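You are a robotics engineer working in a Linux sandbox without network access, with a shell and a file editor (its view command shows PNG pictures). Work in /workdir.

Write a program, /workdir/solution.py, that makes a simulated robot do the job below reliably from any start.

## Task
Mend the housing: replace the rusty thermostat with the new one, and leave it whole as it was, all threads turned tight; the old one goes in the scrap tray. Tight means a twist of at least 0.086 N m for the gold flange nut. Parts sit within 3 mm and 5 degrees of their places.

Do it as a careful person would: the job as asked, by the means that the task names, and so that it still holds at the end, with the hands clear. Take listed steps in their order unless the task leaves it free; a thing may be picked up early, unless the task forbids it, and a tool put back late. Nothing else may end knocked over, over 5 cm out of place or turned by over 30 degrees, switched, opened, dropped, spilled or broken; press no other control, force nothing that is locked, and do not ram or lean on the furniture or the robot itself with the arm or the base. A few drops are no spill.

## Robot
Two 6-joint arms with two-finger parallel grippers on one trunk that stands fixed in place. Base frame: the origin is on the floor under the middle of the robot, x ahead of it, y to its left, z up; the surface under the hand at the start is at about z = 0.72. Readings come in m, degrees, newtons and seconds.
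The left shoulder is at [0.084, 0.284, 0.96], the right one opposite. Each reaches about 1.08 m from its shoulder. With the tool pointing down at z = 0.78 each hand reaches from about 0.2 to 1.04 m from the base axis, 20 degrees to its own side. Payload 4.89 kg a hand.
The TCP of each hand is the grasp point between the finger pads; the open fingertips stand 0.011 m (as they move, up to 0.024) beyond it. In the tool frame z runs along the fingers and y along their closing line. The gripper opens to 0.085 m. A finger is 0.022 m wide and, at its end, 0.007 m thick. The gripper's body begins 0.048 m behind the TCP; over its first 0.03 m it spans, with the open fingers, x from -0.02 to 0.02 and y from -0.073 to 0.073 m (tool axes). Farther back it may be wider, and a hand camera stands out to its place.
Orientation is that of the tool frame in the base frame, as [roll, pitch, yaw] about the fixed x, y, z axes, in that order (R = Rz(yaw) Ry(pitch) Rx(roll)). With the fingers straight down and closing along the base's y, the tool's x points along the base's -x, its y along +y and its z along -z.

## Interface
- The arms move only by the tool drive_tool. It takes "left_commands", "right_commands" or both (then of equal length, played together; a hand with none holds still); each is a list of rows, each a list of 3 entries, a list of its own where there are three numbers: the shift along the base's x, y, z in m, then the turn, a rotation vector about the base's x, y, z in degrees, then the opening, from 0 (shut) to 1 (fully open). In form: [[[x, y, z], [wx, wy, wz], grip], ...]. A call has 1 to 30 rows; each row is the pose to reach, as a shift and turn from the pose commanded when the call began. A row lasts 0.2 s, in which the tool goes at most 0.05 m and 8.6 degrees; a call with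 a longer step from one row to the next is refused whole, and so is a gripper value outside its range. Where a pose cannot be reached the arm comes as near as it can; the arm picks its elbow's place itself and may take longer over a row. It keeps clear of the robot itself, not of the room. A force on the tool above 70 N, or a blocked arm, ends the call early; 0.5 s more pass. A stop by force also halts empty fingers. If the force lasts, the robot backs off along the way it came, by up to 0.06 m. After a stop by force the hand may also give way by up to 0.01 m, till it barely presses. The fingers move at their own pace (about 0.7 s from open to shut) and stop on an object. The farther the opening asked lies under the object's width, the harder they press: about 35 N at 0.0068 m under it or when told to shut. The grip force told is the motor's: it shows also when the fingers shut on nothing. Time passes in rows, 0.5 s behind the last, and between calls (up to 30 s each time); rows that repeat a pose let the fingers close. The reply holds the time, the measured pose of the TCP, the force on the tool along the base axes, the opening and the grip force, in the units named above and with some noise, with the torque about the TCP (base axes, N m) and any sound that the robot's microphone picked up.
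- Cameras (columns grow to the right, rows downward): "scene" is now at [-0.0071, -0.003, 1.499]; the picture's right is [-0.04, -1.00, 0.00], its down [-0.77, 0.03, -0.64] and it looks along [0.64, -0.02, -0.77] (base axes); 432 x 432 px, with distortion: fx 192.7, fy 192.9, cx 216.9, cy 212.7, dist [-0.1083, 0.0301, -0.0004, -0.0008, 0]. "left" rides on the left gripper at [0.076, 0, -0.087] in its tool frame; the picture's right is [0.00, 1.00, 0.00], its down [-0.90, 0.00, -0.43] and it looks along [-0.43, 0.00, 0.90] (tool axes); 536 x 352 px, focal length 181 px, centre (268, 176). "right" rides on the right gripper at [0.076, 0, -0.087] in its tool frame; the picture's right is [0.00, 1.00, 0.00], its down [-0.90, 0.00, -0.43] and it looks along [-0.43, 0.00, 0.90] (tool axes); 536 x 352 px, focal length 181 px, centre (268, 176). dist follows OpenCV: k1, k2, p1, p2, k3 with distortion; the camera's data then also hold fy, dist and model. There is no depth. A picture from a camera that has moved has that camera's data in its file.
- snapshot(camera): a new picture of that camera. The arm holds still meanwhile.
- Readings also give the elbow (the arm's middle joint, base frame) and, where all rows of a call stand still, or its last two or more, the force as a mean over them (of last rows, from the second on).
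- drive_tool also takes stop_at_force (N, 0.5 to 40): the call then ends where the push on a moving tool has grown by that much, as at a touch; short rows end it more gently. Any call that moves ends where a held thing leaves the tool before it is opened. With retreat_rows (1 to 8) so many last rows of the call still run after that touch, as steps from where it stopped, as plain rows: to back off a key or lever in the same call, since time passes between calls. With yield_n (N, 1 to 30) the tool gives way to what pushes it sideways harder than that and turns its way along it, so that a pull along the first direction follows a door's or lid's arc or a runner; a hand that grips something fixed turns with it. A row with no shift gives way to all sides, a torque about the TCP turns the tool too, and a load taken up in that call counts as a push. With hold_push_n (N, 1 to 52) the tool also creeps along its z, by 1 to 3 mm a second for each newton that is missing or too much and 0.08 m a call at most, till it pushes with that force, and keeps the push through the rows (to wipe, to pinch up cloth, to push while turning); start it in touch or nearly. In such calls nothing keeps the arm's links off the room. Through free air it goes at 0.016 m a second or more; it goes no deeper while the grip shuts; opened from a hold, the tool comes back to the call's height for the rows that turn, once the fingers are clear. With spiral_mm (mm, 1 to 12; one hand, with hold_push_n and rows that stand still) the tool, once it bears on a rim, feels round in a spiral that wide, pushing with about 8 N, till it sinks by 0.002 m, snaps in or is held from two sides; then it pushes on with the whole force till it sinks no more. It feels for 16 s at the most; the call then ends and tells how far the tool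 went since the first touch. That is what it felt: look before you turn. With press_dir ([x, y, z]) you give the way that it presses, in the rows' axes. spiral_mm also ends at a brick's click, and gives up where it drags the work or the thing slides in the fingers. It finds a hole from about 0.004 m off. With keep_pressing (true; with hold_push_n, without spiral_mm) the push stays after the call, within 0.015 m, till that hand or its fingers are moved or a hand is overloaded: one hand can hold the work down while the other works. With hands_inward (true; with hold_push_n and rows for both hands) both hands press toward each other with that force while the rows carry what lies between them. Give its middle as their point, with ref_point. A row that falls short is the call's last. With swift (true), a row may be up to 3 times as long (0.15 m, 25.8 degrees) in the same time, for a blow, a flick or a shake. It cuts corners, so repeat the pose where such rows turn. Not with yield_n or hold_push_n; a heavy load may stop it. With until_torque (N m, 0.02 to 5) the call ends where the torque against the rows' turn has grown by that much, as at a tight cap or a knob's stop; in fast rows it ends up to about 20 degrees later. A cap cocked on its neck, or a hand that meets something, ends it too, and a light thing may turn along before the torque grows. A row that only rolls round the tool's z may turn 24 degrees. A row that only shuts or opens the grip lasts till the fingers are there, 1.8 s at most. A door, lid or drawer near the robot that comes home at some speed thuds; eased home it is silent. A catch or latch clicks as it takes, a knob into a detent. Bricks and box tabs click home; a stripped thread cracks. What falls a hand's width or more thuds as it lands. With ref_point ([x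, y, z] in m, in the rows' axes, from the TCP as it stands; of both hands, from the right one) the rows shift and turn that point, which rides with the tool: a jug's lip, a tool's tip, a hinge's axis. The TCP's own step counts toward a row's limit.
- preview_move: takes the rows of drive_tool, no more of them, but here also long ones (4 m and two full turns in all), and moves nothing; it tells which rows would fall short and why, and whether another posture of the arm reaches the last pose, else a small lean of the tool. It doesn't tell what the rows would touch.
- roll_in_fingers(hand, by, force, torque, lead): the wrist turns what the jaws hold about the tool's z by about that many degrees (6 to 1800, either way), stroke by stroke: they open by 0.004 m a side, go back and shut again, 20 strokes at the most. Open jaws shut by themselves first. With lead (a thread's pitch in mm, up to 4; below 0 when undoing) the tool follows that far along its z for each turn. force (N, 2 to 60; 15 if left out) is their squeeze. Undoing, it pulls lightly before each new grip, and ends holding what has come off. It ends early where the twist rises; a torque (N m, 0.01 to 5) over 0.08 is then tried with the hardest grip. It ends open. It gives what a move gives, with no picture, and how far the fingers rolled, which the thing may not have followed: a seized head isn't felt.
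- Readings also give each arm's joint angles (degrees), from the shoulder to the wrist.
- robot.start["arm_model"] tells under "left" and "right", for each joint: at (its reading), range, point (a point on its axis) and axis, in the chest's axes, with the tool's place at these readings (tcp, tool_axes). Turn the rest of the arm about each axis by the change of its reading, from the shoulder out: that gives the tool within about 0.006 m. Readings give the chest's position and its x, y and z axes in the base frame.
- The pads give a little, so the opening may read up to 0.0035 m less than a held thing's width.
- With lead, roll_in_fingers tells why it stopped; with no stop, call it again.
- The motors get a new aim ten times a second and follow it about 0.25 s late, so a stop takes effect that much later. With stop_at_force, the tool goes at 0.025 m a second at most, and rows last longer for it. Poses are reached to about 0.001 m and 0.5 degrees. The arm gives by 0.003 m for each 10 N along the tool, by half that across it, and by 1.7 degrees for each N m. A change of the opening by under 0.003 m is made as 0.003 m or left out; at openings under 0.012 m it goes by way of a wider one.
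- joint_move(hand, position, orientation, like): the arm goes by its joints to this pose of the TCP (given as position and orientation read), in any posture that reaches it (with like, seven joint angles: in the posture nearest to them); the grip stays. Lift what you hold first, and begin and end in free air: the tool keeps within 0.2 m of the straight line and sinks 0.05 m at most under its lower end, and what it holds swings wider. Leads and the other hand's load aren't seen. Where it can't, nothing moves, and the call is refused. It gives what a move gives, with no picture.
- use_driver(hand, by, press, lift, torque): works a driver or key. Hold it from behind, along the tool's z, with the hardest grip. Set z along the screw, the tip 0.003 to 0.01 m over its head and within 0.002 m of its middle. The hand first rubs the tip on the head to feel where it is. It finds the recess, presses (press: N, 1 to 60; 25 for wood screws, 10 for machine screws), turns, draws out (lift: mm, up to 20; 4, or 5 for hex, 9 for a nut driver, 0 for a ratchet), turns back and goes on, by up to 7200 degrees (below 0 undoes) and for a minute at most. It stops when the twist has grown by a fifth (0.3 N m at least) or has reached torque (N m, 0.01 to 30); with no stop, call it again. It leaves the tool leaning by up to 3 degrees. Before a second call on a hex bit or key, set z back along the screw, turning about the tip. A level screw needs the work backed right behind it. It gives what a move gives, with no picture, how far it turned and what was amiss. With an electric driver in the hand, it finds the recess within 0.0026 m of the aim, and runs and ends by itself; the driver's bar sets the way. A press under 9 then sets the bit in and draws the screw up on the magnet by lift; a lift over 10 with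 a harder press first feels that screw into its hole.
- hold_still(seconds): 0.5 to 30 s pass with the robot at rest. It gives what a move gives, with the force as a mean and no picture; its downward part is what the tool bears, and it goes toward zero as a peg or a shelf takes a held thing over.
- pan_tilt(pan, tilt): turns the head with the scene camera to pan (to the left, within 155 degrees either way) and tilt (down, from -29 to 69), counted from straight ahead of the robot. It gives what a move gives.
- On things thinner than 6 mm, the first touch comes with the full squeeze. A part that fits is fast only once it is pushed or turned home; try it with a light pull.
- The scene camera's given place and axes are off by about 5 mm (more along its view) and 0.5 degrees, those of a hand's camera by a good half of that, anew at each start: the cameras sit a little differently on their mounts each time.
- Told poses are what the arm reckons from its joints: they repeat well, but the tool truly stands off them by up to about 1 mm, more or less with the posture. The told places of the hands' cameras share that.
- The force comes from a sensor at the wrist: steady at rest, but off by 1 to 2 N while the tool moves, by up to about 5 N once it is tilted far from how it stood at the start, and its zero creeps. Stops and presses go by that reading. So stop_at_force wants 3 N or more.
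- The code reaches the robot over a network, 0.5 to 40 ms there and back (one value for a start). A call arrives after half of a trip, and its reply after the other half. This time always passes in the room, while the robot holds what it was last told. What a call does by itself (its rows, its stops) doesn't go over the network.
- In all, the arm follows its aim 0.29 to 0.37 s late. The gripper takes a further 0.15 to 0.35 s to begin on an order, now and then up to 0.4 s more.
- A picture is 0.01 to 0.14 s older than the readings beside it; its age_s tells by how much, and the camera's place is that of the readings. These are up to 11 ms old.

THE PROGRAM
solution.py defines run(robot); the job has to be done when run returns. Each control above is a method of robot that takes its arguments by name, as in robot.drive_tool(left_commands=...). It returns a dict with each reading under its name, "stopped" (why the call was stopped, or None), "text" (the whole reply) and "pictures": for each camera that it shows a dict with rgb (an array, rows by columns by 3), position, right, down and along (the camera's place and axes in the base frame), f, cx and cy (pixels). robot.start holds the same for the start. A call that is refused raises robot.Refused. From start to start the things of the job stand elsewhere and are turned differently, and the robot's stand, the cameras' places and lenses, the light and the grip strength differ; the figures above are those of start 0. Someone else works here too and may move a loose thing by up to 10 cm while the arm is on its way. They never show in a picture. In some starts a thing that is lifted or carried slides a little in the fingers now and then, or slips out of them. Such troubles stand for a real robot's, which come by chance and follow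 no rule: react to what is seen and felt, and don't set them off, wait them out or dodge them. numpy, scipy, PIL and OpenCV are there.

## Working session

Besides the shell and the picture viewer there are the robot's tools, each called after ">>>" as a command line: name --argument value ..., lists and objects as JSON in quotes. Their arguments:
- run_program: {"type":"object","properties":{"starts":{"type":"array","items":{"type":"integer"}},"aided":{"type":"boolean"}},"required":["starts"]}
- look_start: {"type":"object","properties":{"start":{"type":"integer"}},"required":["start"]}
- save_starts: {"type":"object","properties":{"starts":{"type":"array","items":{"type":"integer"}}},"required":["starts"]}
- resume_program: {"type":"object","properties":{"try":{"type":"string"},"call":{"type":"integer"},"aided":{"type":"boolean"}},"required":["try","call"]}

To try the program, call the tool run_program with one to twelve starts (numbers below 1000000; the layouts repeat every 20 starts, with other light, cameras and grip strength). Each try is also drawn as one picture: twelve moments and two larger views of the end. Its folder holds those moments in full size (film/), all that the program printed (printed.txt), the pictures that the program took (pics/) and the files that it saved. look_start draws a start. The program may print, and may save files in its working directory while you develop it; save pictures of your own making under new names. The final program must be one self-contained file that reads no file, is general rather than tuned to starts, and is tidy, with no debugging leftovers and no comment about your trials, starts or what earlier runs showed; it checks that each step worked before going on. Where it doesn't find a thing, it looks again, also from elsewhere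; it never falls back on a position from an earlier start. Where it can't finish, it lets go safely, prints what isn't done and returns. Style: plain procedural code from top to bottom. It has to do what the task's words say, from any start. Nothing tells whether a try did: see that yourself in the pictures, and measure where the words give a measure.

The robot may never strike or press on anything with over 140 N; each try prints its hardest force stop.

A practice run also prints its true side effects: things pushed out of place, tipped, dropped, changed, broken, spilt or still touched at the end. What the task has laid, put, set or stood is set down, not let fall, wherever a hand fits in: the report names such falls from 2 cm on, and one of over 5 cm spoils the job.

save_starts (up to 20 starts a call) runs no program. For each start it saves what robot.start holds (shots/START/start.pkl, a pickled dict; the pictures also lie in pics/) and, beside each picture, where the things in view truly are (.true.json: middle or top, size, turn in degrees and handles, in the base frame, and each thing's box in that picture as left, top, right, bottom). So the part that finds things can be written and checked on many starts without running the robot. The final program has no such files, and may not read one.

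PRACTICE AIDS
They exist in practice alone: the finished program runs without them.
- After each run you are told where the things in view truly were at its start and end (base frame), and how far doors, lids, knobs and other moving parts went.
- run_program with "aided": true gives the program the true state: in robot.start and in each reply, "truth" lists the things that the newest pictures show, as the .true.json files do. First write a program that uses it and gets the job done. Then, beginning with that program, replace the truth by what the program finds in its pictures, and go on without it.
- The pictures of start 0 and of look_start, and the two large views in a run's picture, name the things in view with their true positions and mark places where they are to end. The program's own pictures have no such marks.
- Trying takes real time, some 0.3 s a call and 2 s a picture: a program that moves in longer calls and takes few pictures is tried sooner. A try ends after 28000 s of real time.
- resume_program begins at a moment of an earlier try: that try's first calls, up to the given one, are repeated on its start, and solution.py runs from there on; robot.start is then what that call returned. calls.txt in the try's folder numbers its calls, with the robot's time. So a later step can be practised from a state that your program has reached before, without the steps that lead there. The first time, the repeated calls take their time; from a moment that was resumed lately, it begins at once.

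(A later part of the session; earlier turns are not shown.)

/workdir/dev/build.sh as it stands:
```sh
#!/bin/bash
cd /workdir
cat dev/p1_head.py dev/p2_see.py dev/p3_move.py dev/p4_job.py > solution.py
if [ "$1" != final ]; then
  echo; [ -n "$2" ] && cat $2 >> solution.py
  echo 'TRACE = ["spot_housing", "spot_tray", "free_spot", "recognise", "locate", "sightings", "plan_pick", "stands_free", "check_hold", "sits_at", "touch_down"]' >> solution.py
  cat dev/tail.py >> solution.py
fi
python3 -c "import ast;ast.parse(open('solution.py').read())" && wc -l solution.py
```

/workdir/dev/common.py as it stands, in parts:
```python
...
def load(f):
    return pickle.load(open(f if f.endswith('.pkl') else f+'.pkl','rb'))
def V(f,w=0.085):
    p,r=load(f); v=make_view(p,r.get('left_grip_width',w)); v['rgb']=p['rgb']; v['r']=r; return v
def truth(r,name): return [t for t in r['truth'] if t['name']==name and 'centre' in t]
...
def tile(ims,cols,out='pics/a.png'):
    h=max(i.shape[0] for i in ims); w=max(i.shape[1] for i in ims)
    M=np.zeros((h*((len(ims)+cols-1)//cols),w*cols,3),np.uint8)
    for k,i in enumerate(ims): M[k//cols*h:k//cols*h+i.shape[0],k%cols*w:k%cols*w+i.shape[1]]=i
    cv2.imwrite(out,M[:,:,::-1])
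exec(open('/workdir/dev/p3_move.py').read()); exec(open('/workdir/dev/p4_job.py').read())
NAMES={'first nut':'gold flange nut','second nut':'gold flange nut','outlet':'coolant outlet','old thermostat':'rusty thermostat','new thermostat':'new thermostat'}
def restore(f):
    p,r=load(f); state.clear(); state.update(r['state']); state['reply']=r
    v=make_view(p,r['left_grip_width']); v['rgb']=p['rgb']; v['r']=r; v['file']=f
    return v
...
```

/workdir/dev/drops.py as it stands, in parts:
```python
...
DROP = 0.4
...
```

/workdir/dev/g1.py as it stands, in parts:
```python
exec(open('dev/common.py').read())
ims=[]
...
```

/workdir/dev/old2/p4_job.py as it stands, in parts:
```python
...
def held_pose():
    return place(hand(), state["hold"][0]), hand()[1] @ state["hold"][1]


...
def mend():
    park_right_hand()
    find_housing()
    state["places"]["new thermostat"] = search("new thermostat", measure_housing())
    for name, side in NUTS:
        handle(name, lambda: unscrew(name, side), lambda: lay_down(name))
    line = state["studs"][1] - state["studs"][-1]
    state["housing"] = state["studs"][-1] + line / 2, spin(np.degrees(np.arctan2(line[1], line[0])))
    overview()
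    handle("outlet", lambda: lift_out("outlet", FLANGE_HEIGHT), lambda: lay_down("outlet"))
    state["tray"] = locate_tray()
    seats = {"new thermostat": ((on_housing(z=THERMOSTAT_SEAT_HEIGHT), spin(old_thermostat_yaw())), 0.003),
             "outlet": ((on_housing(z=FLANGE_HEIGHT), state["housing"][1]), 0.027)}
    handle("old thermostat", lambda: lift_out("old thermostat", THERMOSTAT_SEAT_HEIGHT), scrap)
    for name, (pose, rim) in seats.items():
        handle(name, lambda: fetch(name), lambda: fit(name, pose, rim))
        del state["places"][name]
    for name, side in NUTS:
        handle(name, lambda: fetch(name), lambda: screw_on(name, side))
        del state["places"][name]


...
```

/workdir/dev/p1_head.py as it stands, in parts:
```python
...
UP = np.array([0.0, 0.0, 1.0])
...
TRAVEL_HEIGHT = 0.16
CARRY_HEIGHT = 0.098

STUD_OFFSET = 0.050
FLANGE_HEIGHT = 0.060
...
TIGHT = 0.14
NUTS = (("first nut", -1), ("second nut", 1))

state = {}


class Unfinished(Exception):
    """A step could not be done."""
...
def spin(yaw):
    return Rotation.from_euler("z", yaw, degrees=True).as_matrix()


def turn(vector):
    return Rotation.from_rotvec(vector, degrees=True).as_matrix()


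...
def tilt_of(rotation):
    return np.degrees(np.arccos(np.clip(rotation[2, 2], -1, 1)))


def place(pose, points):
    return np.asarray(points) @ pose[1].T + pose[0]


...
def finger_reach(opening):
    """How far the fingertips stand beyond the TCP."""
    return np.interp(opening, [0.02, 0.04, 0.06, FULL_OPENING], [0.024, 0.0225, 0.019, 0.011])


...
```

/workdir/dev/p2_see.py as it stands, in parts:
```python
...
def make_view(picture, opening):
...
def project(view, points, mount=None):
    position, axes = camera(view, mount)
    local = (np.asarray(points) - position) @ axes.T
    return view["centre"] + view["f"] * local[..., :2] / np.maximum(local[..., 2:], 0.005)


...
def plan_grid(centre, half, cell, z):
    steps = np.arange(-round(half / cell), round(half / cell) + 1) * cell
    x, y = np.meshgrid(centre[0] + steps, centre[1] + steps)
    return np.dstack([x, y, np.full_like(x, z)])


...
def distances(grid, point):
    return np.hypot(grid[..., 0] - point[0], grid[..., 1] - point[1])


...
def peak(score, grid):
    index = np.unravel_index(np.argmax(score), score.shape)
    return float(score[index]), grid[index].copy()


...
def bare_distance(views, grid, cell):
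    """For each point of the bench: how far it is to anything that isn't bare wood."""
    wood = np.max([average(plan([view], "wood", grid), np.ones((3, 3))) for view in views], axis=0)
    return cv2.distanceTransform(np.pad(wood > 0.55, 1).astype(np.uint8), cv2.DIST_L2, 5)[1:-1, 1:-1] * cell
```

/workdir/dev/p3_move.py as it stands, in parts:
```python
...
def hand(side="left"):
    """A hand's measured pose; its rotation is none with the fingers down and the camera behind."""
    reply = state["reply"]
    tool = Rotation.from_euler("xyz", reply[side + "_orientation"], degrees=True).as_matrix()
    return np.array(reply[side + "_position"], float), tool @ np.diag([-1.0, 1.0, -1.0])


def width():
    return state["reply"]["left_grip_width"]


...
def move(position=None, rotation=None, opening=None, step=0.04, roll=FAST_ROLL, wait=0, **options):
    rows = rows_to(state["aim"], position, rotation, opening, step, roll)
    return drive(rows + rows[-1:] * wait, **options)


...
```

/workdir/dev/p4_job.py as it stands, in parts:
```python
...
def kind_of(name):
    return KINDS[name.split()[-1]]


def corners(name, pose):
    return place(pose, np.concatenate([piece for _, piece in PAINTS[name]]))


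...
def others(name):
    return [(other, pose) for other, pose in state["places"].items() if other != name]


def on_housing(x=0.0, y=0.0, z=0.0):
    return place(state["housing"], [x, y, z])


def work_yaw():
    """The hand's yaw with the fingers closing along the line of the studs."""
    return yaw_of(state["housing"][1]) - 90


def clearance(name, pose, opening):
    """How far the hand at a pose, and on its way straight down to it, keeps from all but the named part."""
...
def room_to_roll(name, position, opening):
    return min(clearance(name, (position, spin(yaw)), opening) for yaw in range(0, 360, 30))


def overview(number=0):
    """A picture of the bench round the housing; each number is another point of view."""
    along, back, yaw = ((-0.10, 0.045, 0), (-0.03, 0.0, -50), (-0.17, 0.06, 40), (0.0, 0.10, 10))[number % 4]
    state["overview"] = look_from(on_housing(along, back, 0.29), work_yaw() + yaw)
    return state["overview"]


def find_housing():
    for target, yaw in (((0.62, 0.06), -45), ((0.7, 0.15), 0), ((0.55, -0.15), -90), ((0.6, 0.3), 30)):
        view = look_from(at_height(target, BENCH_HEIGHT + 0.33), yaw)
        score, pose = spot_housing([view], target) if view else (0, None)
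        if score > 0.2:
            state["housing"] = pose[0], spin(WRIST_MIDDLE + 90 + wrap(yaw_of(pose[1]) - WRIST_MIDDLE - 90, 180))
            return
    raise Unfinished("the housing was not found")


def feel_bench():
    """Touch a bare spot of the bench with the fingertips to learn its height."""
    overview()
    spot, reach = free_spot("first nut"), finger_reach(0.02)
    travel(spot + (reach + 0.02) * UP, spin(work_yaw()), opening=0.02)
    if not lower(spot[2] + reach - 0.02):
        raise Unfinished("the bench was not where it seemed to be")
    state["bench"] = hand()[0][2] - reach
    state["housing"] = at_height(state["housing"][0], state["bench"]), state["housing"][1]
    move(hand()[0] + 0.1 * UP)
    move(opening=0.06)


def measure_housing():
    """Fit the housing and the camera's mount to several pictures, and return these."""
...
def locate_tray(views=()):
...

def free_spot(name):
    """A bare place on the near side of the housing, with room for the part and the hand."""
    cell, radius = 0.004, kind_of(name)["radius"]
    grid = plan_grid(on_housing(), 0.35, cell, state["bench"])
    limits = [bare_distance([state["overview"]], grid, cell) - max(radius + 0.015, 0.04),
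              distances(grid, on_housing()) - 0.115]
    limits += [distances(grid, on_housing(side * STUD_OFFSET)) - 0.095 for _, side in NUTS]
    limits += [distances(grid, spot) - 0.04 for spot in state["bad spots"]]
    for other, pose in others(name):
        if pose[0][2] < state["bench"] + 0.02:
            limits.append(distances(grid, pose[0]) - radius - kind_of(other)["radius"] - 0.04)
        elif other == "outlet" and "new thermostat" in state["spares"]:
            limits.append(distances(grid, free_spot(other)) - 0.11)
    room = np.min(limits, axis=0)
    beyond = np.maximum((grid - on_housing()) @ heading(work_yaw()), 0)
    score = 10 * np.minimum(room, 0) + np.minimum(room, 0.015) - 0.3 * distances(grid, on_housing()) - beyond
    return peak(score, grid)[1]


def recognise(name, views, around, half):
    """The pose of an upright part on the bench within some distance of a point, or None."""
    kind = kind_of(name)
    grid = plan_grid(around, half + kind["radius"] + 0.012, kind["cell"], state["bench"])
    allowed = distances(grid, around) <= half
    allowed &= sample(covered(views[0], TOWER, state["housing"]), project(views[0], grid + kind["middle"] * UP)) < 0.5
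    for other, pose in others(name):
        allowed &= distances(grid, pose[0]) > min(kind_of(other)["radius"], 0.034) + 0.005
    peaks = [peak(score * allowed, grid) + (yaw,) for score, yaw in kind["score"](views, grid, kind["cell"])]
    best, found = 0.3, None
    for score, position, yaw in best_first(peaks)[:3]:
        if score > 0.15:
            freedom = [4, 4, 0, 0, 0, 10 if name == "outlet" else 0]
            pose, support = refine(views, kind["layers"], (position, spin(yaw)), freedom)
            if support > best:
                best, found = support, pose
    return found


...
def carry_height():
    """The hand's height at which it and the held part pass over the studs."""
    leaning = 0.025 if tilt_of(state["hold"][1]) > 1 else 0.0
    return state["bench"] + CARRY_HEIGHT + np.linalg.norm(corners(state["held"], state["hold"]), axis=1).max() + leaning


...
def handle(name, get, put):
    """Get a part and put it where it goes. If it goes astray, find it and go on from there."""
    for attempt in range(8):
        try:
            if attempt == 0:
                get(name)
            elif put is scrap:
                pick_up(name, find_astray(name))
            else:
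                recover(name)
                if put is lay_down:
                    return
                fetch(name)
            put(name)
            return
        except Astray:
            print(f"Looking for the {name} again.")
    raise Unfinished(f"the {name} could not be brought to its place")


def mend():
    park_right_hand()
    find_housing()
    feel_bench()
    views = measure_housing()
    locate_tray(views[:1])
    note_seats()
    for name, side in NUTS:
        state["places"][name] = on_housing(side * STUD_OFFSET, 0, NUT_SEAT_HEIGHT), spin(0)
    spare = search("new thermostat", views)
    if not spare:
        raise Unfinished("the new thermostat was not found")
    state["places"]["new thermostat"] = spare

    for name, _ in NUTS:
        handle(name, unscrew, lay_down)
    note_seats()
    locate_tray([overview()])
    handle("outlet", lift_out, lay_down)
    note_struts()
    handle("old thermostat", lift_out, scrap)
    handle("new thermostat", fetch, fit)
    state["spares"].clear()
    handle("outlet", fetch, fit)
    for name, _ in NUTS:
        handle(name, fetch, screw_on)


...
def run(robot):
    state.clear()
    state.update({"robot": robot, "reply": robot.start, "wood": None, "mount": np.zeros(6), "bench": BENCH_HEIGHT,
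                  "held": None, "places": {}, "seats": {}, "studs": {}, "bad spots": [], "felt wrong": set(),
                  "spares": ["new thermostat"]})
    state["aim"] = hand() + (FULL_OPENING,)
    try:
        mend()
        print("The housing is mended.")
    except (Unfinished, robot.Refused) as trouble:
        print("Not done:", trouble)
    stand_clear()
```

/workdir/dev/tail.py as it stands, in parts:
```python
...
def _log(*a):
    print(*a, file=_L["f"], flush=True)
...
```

View /workdir/pics/a.png

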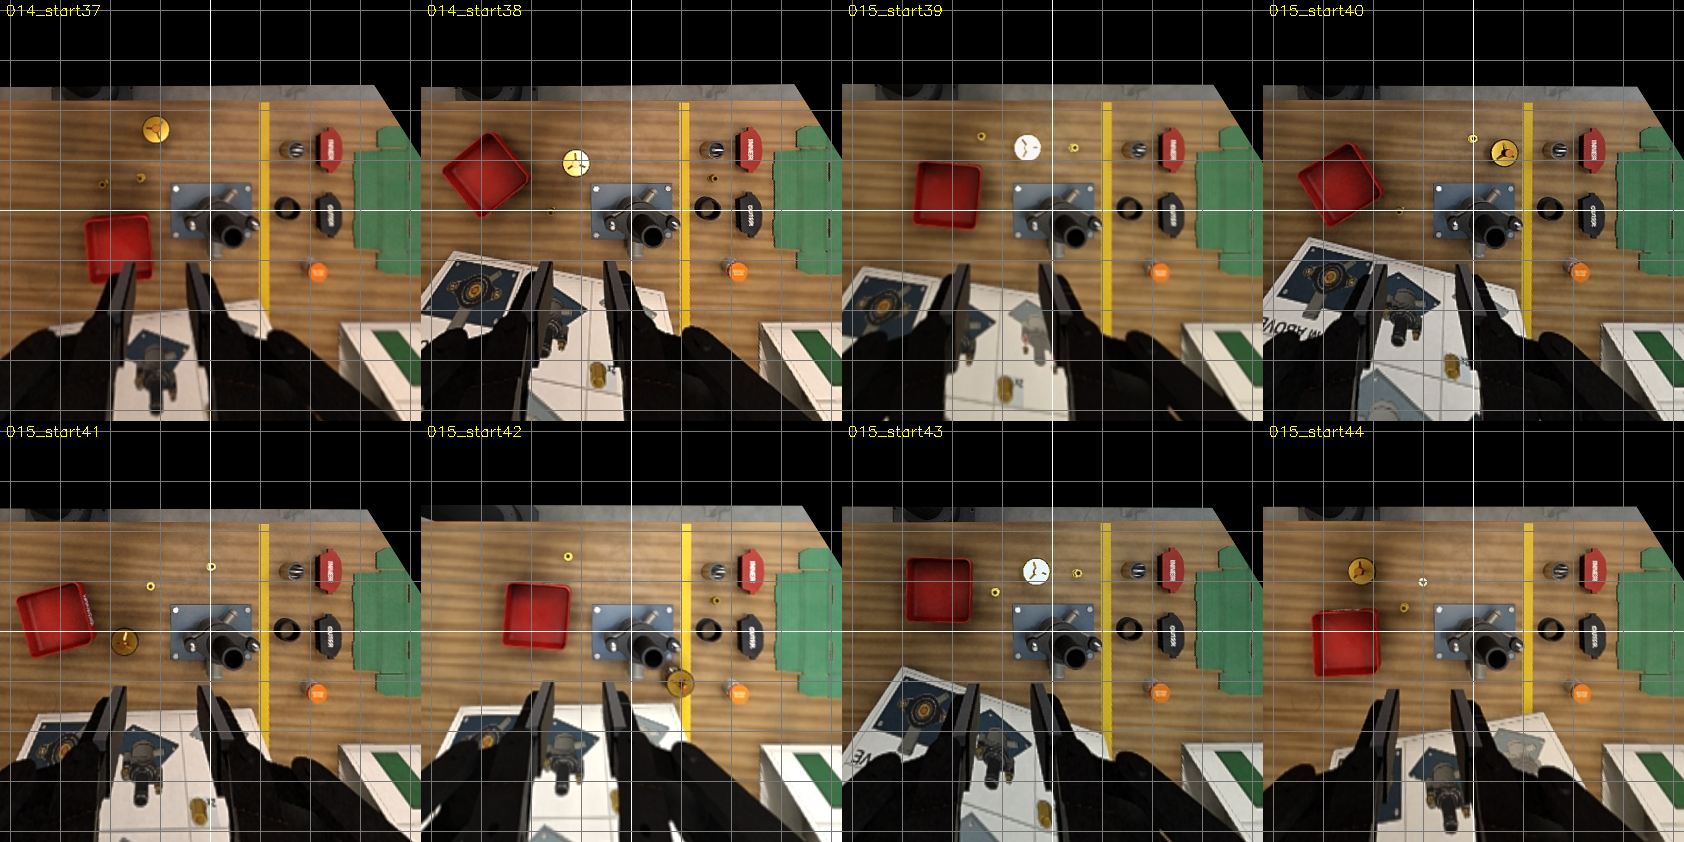

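```bash
cd /workdir && grep -l "left the tool" runs/*/log.txt; grep -h -B2 -A1 "left the tool" runs/*/log.txt | cut -c1-220 | head -60; ls runs | wc -l; for d in runs/01[0-3]*; do echo $d $(grep -c . $d/printed.txt) $(head -c 200 $d/printed.txt | tr '\n' '|'); done
```

```text
runs/010_start11/log.txt
runs/010_start12/log.txt
runs/012_start13/log.txt
runs/012_start20/log.txt
runs/015_start41/log.txt
   = free_spot outlet [0.548  0.0825 0.7202]
   = free_spot second nut [0.652  0.1225 0.7202]
#80 t196.5 handle>lay_down>carry>travel [0.6521, 0.1226, 0.7673] y-44.8 F [0.1, 0.2, 1.2] Tz 0.02 w 0.0 g 17.6 STOP stopped in row 6 (left hand): the held thing left the tool; the commanded pose is now the measured one 
#81 PIC v010 handle>look held=None gold flange nut [0.652, 0.123, 0.725] y-15 t0 z0.720
--
#149 t268.1 handle>fetch [0.6435, 0.2437, 0.7858] y-45.9 F [0.4, 0.3, -1.2] Tz 0.02 w 0.0327 g 23.9  
#150 PIC v030 handle>fetch>look held=outlet coolant outlet [0.643, 0.244, 0.759] y-135 t0 z0.730
#151 t269.9 handle>fit>seat>carry>travel [0.6922, 0.1952, 0.8734] y-45.2 F [0.4, -0.8, -0.4] Tz 0.01 w 0.0 g 18.9 STOP stopped in row 6 (left hand): the held thing left the tool; the commanded pose is now the measured on
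#152 PIC v031 handle>look held=None coolant outlet [0.637, 0.249, 0.749] y-126 t0 z0.720
--
#127 t254.1 handle>fetch>shut_on [0.5037, 0.1469, 0.7868] y-32.2 F [-0.1, 0.6, 0.2] Tz 0.01 w 0.014 g 38.9  
#128 PIC v024 handle>fetch>look held=new thermostat new thermostat [0.504, 0.147, 0.746] y177 t0 z0.720
#129 t255.6 handle>fit>seat>carry>travel [0.5035, 0.1467, 0.881] y-32.2 F [-0.3, 0.1, 0.0] Tz -0.01 w 0.0 g 31.2 STOP stopped in row 5 (left hand): the held thing left the tool; the commanded pose is now the measured one
#130 PIC v025 handle>look held=None new thermostat [0.502, 0.147, 0.745] y173 t0 z0.720
--
#201 t346.2 handle>fetch>shut_on [0.5418, 0.0899, 0.747] y-0.2 F [-0.7, 0.3, 0.2] Tz 0.03 w 0.0133 g 39.0  
#202 PIC v049 handle>fetch>look held=first nut gold flange nut [0.541, 0.09, 0.726] y-31 t2 z0.720
#203 t348.9 handle>screw_on>seat>carry>travel [0.5793, 0.0345, 0.8446] y-44.9 F [-0.7, 0.3, -0.1] Tz -0.01 w 0.0 g 28.1 STOP stopped in row 12 (left hand): the held thing left the tool; the commanded pose is now the meas
#204 PIC v050 handle>look held=None gold flange nut [0.549, 0.079, 0.727] y89 t101 z0.715
--
#127 t266.9 handle>fetch>shut_on [0.6916, 0.1935, 0.7873] y-68.1 F [1.0, 0.1, 0.4] Tz 0.0 w 0.0139 g 44.1  
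#128 PIC v024 handle>fetch>look held=new thermostat new thermostat [0.692, 0.193, 0.746] y22 t0 z0.720
#129 t269.1 handle>fit>seat>carry>travel [0.6966, 0.181, 0.8853] y-104.9 F [1.0, 0.1, -0.4] Tz 0.0 w 0.0 g 35.8 STOP stopped in row 8 (left hand): the held thing left the tool; the commanded pose is now the measured one 
#130 PIC v025 handle>look held=None new thermostat [0.71, 0.198, 0.745] y17 t0 z0.720
--
#45 t110.5 handle>lay_down>carry>travel [0.626, 0.0926, 0.8458] y-45.0  F [-0.1, 0.0, 0.3] Tz -0.02 w 0.0129 g 33.3  
   = check_hold  True
#46 t112.8 handle>lay_down>touch_down>lower [0.6264, 0.0923, 0.8108] y-45.0  F [-0.5, 0.2, 0.1] Tz -0.02 w 0.0 g 25.2 STOP stopped in row 9 (left hand): the held thing left the tool; the commanded pose is now the measure
#47 t115.7 handle>recover>find_astray>look_round>travel [0.6264, 0.092, 0.8805] y-160.1  F [-0.5, 0.2, 0.3] Tz 0.01 w 0.04 g 0.0  
--
   = free_spot outlet [0.6783 0.2082 0.72  ]
   = free_spot second nut [0.5703 0.1402 0.72  ]
#92 t259.6 handle>lay_down>carry>travel [0.6458, 0.159, 0.8455] y-44.8  F [-0.6, 0.5, 0.6] Tz 0.0 w 0.0 g 25.5 STOP stopped in row 16 (left hand): the held thing left the tool; the commanded pose is now the measured one 
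#93 t262.4 handle>recover>find_astray>look_round>travel [0.6458, 0.1592, 0.88] y-160.0  F [-0.6, -0.4, 0.1] Tz -0.01 w 0.04 g 0.0  
--
#114 t330.0 handle>recover>pick_up [0.6793, 0.1682, 0.7482] y0.0  F [-0.7, 0.1, 0.8] Tz 0.0 w 0.0129 g 33.6  
#115 t331.0 handle>recover>pick_up>lift>lift [0.6794, 0.1682, 0.7525] y0.0  F [-0.5, -0.1, 0.3] Tz -0.01 w 0.0129 g 33.8  
#116 t333.5 handle>recover>pick_up>lift>lift [0.6789, 0.1683, 0.8044] y0.0  F [-0.7, 0.0, -0.2] Tz -0.02 w 0.0 g 27.2 STOP stopped in row 6 (left hand): the held thing left the tool; the commanded pose is now the measure
#117 t337.2 handle>recover>find_astray>look_round>travel [0.6792, 0.1685, 0.8796] y-160.2  F [-1.2, 0.1, 0.2] Tz 0.0 w 0.04 g 0.2  
--
#172 PIC v041 handle>lift_out>lift>look held=outlet coolant outlet [0.774, 0.113, 0.874] y-135 t0 z0.844
   = free_spot outlet [0.5222 0.0725 0.72  ]
#173 t498.8 handle>lay_down>carry>travel [0.6865, 0.0988, 0.9009] y-44.9  F [-0.6, 0.6, 0.4] Tz -0.02 w 0.0 g 24.9 STOP stopped in row 6 (left hand): the held thing left the tool; the commanded pose is now the measured o
#174 t501.6 handle>recover>find_astray>look_round>travel [0.6867, 0.0984, 0.8805] y-160.1  F [-1.4, 0.3, 1.0] Tz -0.01 w 0.04 g 0.1  
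--
#261 PIC v073 handle>scrap>look held=old thermostat rusty thermostat [0.542, -0.077, 0.844] y-138 t0 z0.818
   = spot_tray  (0.657, [ 0.5432 -0.0765  0.72  ] y60.0 t0.0 az0)
#262 t747.4 handle>scrap>touch_down>lower [0.5433, -0.0771, 0.8501] y0.1  F [-0.8, 0.4, 0.3] Tz 0.0 w 0.0 g 27.3 STOP stopped in row 10 (left hand): the held thing left the tool; the commanded pose is now the measured on
#263 t750.7 handle>find_astray>look_round>travel [0.5438, -0.076, 0.8804] y-159.9  F [-1.0, -0.1, -0.3] Tz -0.03 w 0.04 g 0.1  
--
#304 t844.8 handle>fetch>shut_on [0.6633, -0.0111, 0.7871] y-86.1  F [-1.1, 0.0, 0.8] Tz -0.02 w 0.0141 g 33.6  
   DROP new thermostat at [-0.0368 -0.0412  0.1665]
#305 t846.1 handle>fit>seat>carry>travel [0.663, -0.0111, 0.8724] y-86.1  F [-0.9, 0.0, 0.4] Tz -0.02 w 0.0 g 27.2 STOP stopped in row 5 (left hand): the held thing left the tool; the commanded pose is now the measured o
#306 t846.9 handle>fit>seat>carry>travel [0.663, -0.0111, 0.8724] y-86.1  F [-0.8, 0.0, 0.1] Tz -0.03 w 0.0 g 27.5  
65
runs/010_start10 2 Not done: Unfinished('the outlet would not go in')|t 323.6 calls 192 pics 33|
runs/010_start11 1 t 528.4 calls 265 pics 49|
runs/010_start12 1 t 517.0 calls 271 pics 52|
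runs/010_start5 1 t 500.4 calls 250 pics 43|
runs/010_start6 1 t 512.4 calls 255 pics 46|
runs/010_start7 1 t 507.6 calls 247 pics 43|
runs/010_start8 1 t 502.4 calls 246 pics 43|
runs/010_start9 1 t 520.2 calls 255 pics 43|
runs/011_start9 11 (0, 0) [ 0.475 -0.5375 -0.4 ] [-0.525 0.9625 -1.1 ] 271.0| ["left joints allow a turn about the tool's z of: [200.0, -140.0]", 'the left tool went since the first touch: [-0.001, 0.0015, -0.
runs/012_start13 2 Not done: the first nut could not be picked up|t 422.3 calls 271 pics 72|
runs/012_start14 1 t 514.4 calls 250 pics 44|
runs/012_start15 1 t 522.1 calls 253 pics 44|
runs/012_start16 1 t 518.6 calls 249 pics 44|
runs/012_start17 1 t 519.6 calls 256 pics 44|
runs/012_start18 1 t 546.6 calls 274 pics 44|
runs/012_start19 1 t 518.8 calls 249 pics 44|
runs/012_start20 1 t 564.8 calls 283 pics 55|
runs/012_start21 1 t 534.0 calls 252 pics 44|
runs/012_start22 2 Not done: no free place was found for the outlet|t 309.9 calls 144 pics 30|
runs/012_start23 1 t 536.0 calls 257 pics 46|
runs/012_start24 1 t 526.0 calls 253 pics 44|
runs/013_start25 1 t 272.3 calls 142 pics 34|
runs/013_start26 1 t 270.7 calls 142 pics 34|
runs/013_start27 1 t 270.3 calls 146 pics 34|
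runs/013_start28 1 t 366.6 calls 223 pics 59|
runs/013_start29 1 t 270.2 calls 142 pics 34|
runs/013_start30 1 t 271.3 calls 142 pics 34|
runs/013_start31 1 t 371.2 calls 215 pics 60|
runs/013_start32 1 t 368.0 calls 215 pics 60|
runs/013_start33 1 t 386.5 calls 221 pics 59|
runs/013_start34 1 t 365.2 calls 215 pics 60|
runs/013_start35 1 t 265.4 calls 134 pics 25|
runs/013_start36 1 t 235.4 calls 115 pics 22|
```

```bash
cd /workdir && mkdir -p dev/old3 && cp dev/p?_*.py dev/old3/ && python3 - <<'E'
import re
p=open('dev/p4_job.py').read()
old=p[p.index('def free_spot(name):'):p.index('def recognise(')]
new='''def free_spot(name):
    """A bare place near the housing, on its front and the tray's side, with room for the part and the hand."""
    cell, radius = 0.004, kind_of(name)["radius"]
    grid = plan_grid(on_housing(), 0.35, cell, state["bench"])
    limits = [bare_distance([state["overview"]], grid, cell) - max(radius + 0.01, 0.035),
              distances(grid, on_housing()) - 0.125]
    limits += [distances(grid, on_housing(side * STUD_OFFSET)) - 0.09 for _, side in NUTS]
    limits += [distances(grid, spot) - 0.04 for spot in state["bad spots"]]
    for other, pose in others(name):
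        if pose[0][2] < state["bench"] + 0.02:
            limits.append(distances(grid, pose[0]) - radius - kind_of(other)["radius"]
                          - (0.012 if "outlet" in (name, other) else 0.034))
        elif other == "outlet":
            limits.append(distances(grid, free_spot(other)) - radius - kind_of(other)["radius"] - 0.02)
    room = np.min(limits, axis=0)
    local, tray = (grid - on_housing()) @ state["housing"][1], (state["tray"][0] - on_housing()) @ state["housing"][1]
    outside = np.maximum(-local[..., 1], 0) + 2 * np.maximum(-local[..., 0] * np.sign(tray[0]) - 0.06, 0)
    return peak(10 * np.minimum(room, 0) + np.minimum(room, 0.015) - 0.3 * distances(grid, on_housing()) - outside, grid)[1]


'''
p=p.replace(old,new)
open('dev/p4_job.py','w').write(p)
E
cat > dev/g2.py <<'E'
exec(open('dev/common.py').read())
ims=[]
for d in sorted(glob.glob('runs/01[2-5]_start*')):
    fs=sorted(glob.glob(d+'/v*.pkl'))
    ov=[f for f in fs if 'overview' in load(f)[1].get('where','')]
    if not ov: print(d,'none'); continue
    later=[f for f in fs if 'new thermostat' in load(f)[1].get('state',{}).get('places',{}) and 'tray' in load(f)[1]['state']]
    if not later: print(d,'nostate'); continue
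    restore(later[0]); st=dict(state)
    p,r=load(ov[0]); v=make_view(p,r['left_grip_width']); v['rgb']=p['rgb']
    state['overview']=v; state['bad spots']=[]
    state['places']={'new thermostat':st['places']['new thermostat'],'outlet':(on_housing(z=FLANGE_HEIGHT),state['housing'][1]),'old thermostat':(on_housing(z=.028),state['housing'][1])}
    for n,s in NUTS: state['places'][n]=(on_housing(s*.05,0,.074),spin(0))
    out=[]
    for n in ('first nut','second nut','outlet'):
        s=free_spot(n); state['places'][n]=(s,state['housing'][1]); out.append((s-on_housing())@state['housing'][1])
    fr=[room_to_roll('new thermostat',state['places']['new thermostat'][0]+.067*UP,.03),room_to_roll('outlet',state['places']['outlet'][0]+.055*UP,.052)]
    keep=dict(state['places']); state['places']['outlet']=(on_housing(z=FLANGE_HEIGHT),state['housing'][1]); state['places']['new thermostat']=state['places']['old thermostat']
    fr+=[room_to_roll(n,state['places'][n][0]+.0272*UP,.026) for n,_ in NUTS]
    print(d,[tuple((o[:2]*1000).round().astype(int).tolist()) for o in out],(np.array(fr)*1000).round())
    cell=0.0025
    g=plan_grid((-.08,.06),0.33,cell,0)[50:-55]; g=place(state['housing'],g)
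    px=project(v,g).astype(np.float32)
    im=cv2.remap(v['rgb'],px[...,0],px[...,1],cv2.INTER_LINEAR).copy()
    for o,rr in zip(out,(.009,.009,.061)):
        cv2.circle(im,(int((o[0]+.08+.33)/cell),int((o[1]-.06+.33)/cell)-50),int(rr/cell),(0,255,0),1)
    im=im[::-1].copy(); cv2.putText(im,d[5:],(5,15),0,0.5,(255,255,0),1)
    ims.append(im)
tile(ims,6)
E
python3 dev/g2.py
```

```text
runs/012_start13 [(-85, 113), (51, 124), (-354, -3)] [60. 44. 12. 11.]
runs/012_start14 [(-119, 79), (-136, 23), (-3, 139)] [49. 51. 17.  6.]
runs/012_start15 [(-99, 99), (-167, 99), (-3, 139)] [28. 51. 14. 37.]
runs/012_start16 [(-133, 48), (-153, 0), (6, 136)] [41. 46. 12.  5.]
runs/012_start17 [(-124, 74), (-187, 51), (3, 139)] [44. 49. 17. 19.]
runs/012_start18 [(-156, 3), (-96, 176), (-3, 139)] [47. 51. 21. 75.]
runs/012_start19 [(34, 136), (-136, 141), (-354, 37)] [61. 54. 14. 17.]
runs/012_start20 [(-133, 65), (-147, 0), (-59, 139)] [40. 49. 15. 10.]
runs/012_start21 [(-102, 96), (-167, 76), (-3, 139)] [37. 51. 14. 36.]
runs/012_start22 nostate
runs/012_start23 [(48, 133), (-110, 87), (-354, -20)] [51. 29. 16. 14.]
runs/012_start24 [(-102, 96), (-141, 46), (-3, 139)] [54. 51. 14. 12.]
runs/013_start25 nostate
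runs/013_start26 nostate
runs/013_start27 nostate
runs/013_start28 [(-99, 99), (-144, 48), (9, 139)] [26. 47. 14. 14.]
runs/013_start29 nostate
runs/013_start30 nostate
runs/013_start31 [(-133, 36), (-83, 93), (2, 139)] [28. 50. 10.  0.]
runs/013_start32 [(-102, 96), (-147, 39), (-3, 139)] [ 8. 51. 14. 18.]
runs/013_start33 [(-85, 113), (51, 124), (-354, -8)] [60. 39. 14. 11.]
runs/013_start34 [(-119, 79), (-136, 28), (-3, 139)] [49. 51. 17.  6.]
runs/013_start35 nostate
runs/013_start36 nostate
runs/014_start37 [(-125, 73), (-187, 50), (2, 139)] [43. 49. 17. 19.]
runs/014_start38 [(-156, 3), (-95, 176), (-2, 139)] [47. 51. 21. 75.]
runs/015_start39 [(34, 136), (-136, 141), (-351, 39)] [61. 50. 14. 16.]
runs/015_start40 [(-133, 65), (-147, -1), (-60, 138)] [39. 49. 15. 10.]
runs/015_start41 [(-99, 99), (-161, 76), (0, 136)] [37. 48. 14. 35.]
runs/015_start42 [(-85, 96), (-99, 161), (3, 139)] [-26.  49.   4.  34.]
runs/015_start43 [(46, 136), (-113, 80), (-150, -48)] [51.  8. 18. 13.]
runs/015_start44 [(-99, 99), (-136, 51), (17, 136)] [54. 43. 14. 16.]
```

View /workdir/pics/a.png

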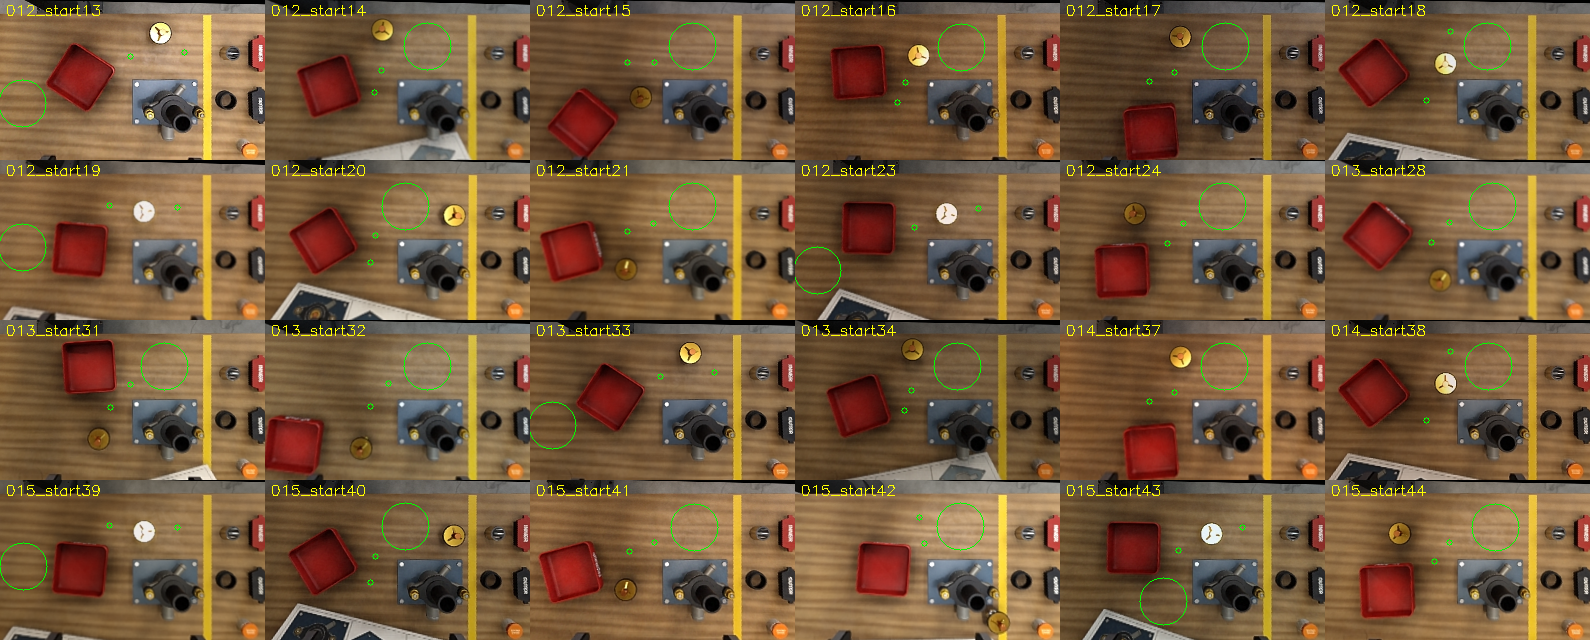

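```bash
cd /workdir && python3 - <<'E'
p=open('dev/p4_job.py').read()
def rep(a,b,cnt=1):
    global p
    assert p.count(a)==cnt,(a,p.count(a))
    p=p.replace(a,b)
rep('''    room = np.min(limits, axis=0)
    local, tray = (grid - on_housing()) @ state["housing"][1], (state["tray"][0] - on_housing()) @ state["housing"][1]
    outside = np.maximum(-local[..., 1], 0) + 2 * np.maximum(-local[..., 0] * np.sign(tray[0]) - 0.06, 0)
    return peak(10 * np.minimum(room, 0) + np.minimum(room, 0.015) - 0.3 * distances(grid, on_housing()) - outside, grid)[1]
''','''    room = np.min(limits, axis=0)
    local, tray = ((points - on_housing()) @ state["housing"][1] for points in (grid, state["tray"][0]))
    outside = np.maximum(-local[..., 1], 0) + 2 * np.maximum(-local[..., 0] * np.sign(tray[0]) - 0.06, 0)
    score = 10 * np.minimum(room, 0) + np.minimum(room, 0.015) - 0.3 * distances(grid, on_housing()) - outside
    return peak(score, grid)[1]
''')
rep('''    overview()
    spot, reach = free_spot("first nut"), finger_reach(0.02)''','''    spot, reach = free_spot("first nut"), finger_reach(0.02)''')
rep('''    find_housing()
    feel_bench()
    views = measure_housing()
    locate_tray(views[:1])
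''','''    find_housing()
    locate_tray()
    feel_bench()
    views = measure_housing()
''')
rep('''    locate_tray([overview()])
    handle("outlet", lift_out''','''    locate_tray()
    handle("outlet", lift_out''')
rep('''    leaning = 0.025 if tilt_of(state["hold"][1]) > 1 else 0.0
    return state["bench"] + CARRY_HEIGHT + np.linalg.norm(corners(state["held"], state["hold"]), axis=1).max() + leaning
''','''    points = corners(state["held"], state["hold"])
    if tilt_of(state["hold"][1]) < 1:
        return state["bench"] + CARRY_HEIGHT - points[:, 2].min()
    return state["bench"] + CARRY_HEIGHT + np.linalg.norm(points, axis=1).max() + 0.025
''')
rep('''    state["spares"].clear()
''','')
rep('''                if put is lay_down:
                    return
                fetch(name)
            put(name)
            return
        except Astray:''','''                if put is lay_down:
                    break
                fetch(name)
            put(name)
            break
        except Astray:''')
rep('''            print(f"Looking for the {name} again.")
    raise Unfinished(f"the {name} could not be brought to its place")
''','''            print(f"Looking for the {name} again.")
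    else:
        raise Unfinished(f"the {name} could not be brought to its place")
    state["steps done"] += 1
''')
rep('''"felt wrong": set(),
                  "spares": ["new thermostat"]})''','''"felt wrong": set(),
                  "steps done": 0})''')
rep('''        print("Not done:", trouble)''','''        print(f"Stopped: {trouble}. Not done: {'; '.join(STEPS[state['steps done']:])}.")''')
open('dev/p4_job.py','w').write(p)
h=open('dev/p1_head.py').read()
h=h.replace('CARRY_HEIGHT = 0.098','CARRY_HEIGHT = 0.100')
h=h.replace('''NUTS = (("first nut", -1), ("second nut", 1))
''','''NUTS = (("first nut", -1), ("second nut", 1))
STEPS = ("take the first nut off", "take the second nut off", "take the outlet off", "put the old thermostat in the tray",
         "put the new thermostat in", "put the outlet on", "turn the first nut tight", "turn the second nut tight")
''')
open('dev/p1_head.py','w').write(h)
E
cat > dev/drops2.py <<'E'


# ---- practice only: lay the nuts and the new thermostat on their sides
_done = set()
_plain_fetch = fetch
def fetch(name):
    _plain_fetch(name)
    if name in _done or name == "outlet":
        return
    _done.add(name)
    g = np.random.default_rng(int(abs(hand()[0][0]) * 1e4 + abs(hand("right")[0][1]) * 1e7) + len(_done))
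    start = state["aim"][0].copy()
    move(start + g.uniform(0.05, 0.08) * UP, step=0.02)
    yaw = work_yaw() + g.uniform(-100, 100)
    lean = g.choice([-1, 1]) * g.uniform(40, 48)
    best = max(((spin(yaw + d) @ turn([0, s * lean, 0])) for d in (0, 40, -40) for s in (1, -1)),
               key=lambda r: min(clearance(name, (state["aim"][0], r), 0.03), 0.01))
    move(rotation=best)
    _log("   DROP", name, "at", state["aim"][0] - on_housing())
    state["held"] = None
    move(opening=width() + 0.012)
    move(opening=0.0)
    state["places"][name] = held_pose()
    move(state["aim"][0] + 0.04 * UP, spin(yaw))
    raise Astray
E
dev/build.sh dev dev/drops2.py; awk 'length>120{print FILENAME": "FNR": "length}' dev/p?_*.py
```

```text
1463 solution.py
dev/p1_head.py: 31: 122
dev/p3_move.py: 25: 126
dev/p3_move.py: 56: 122
dev/p4_job.py: 487: 124
```

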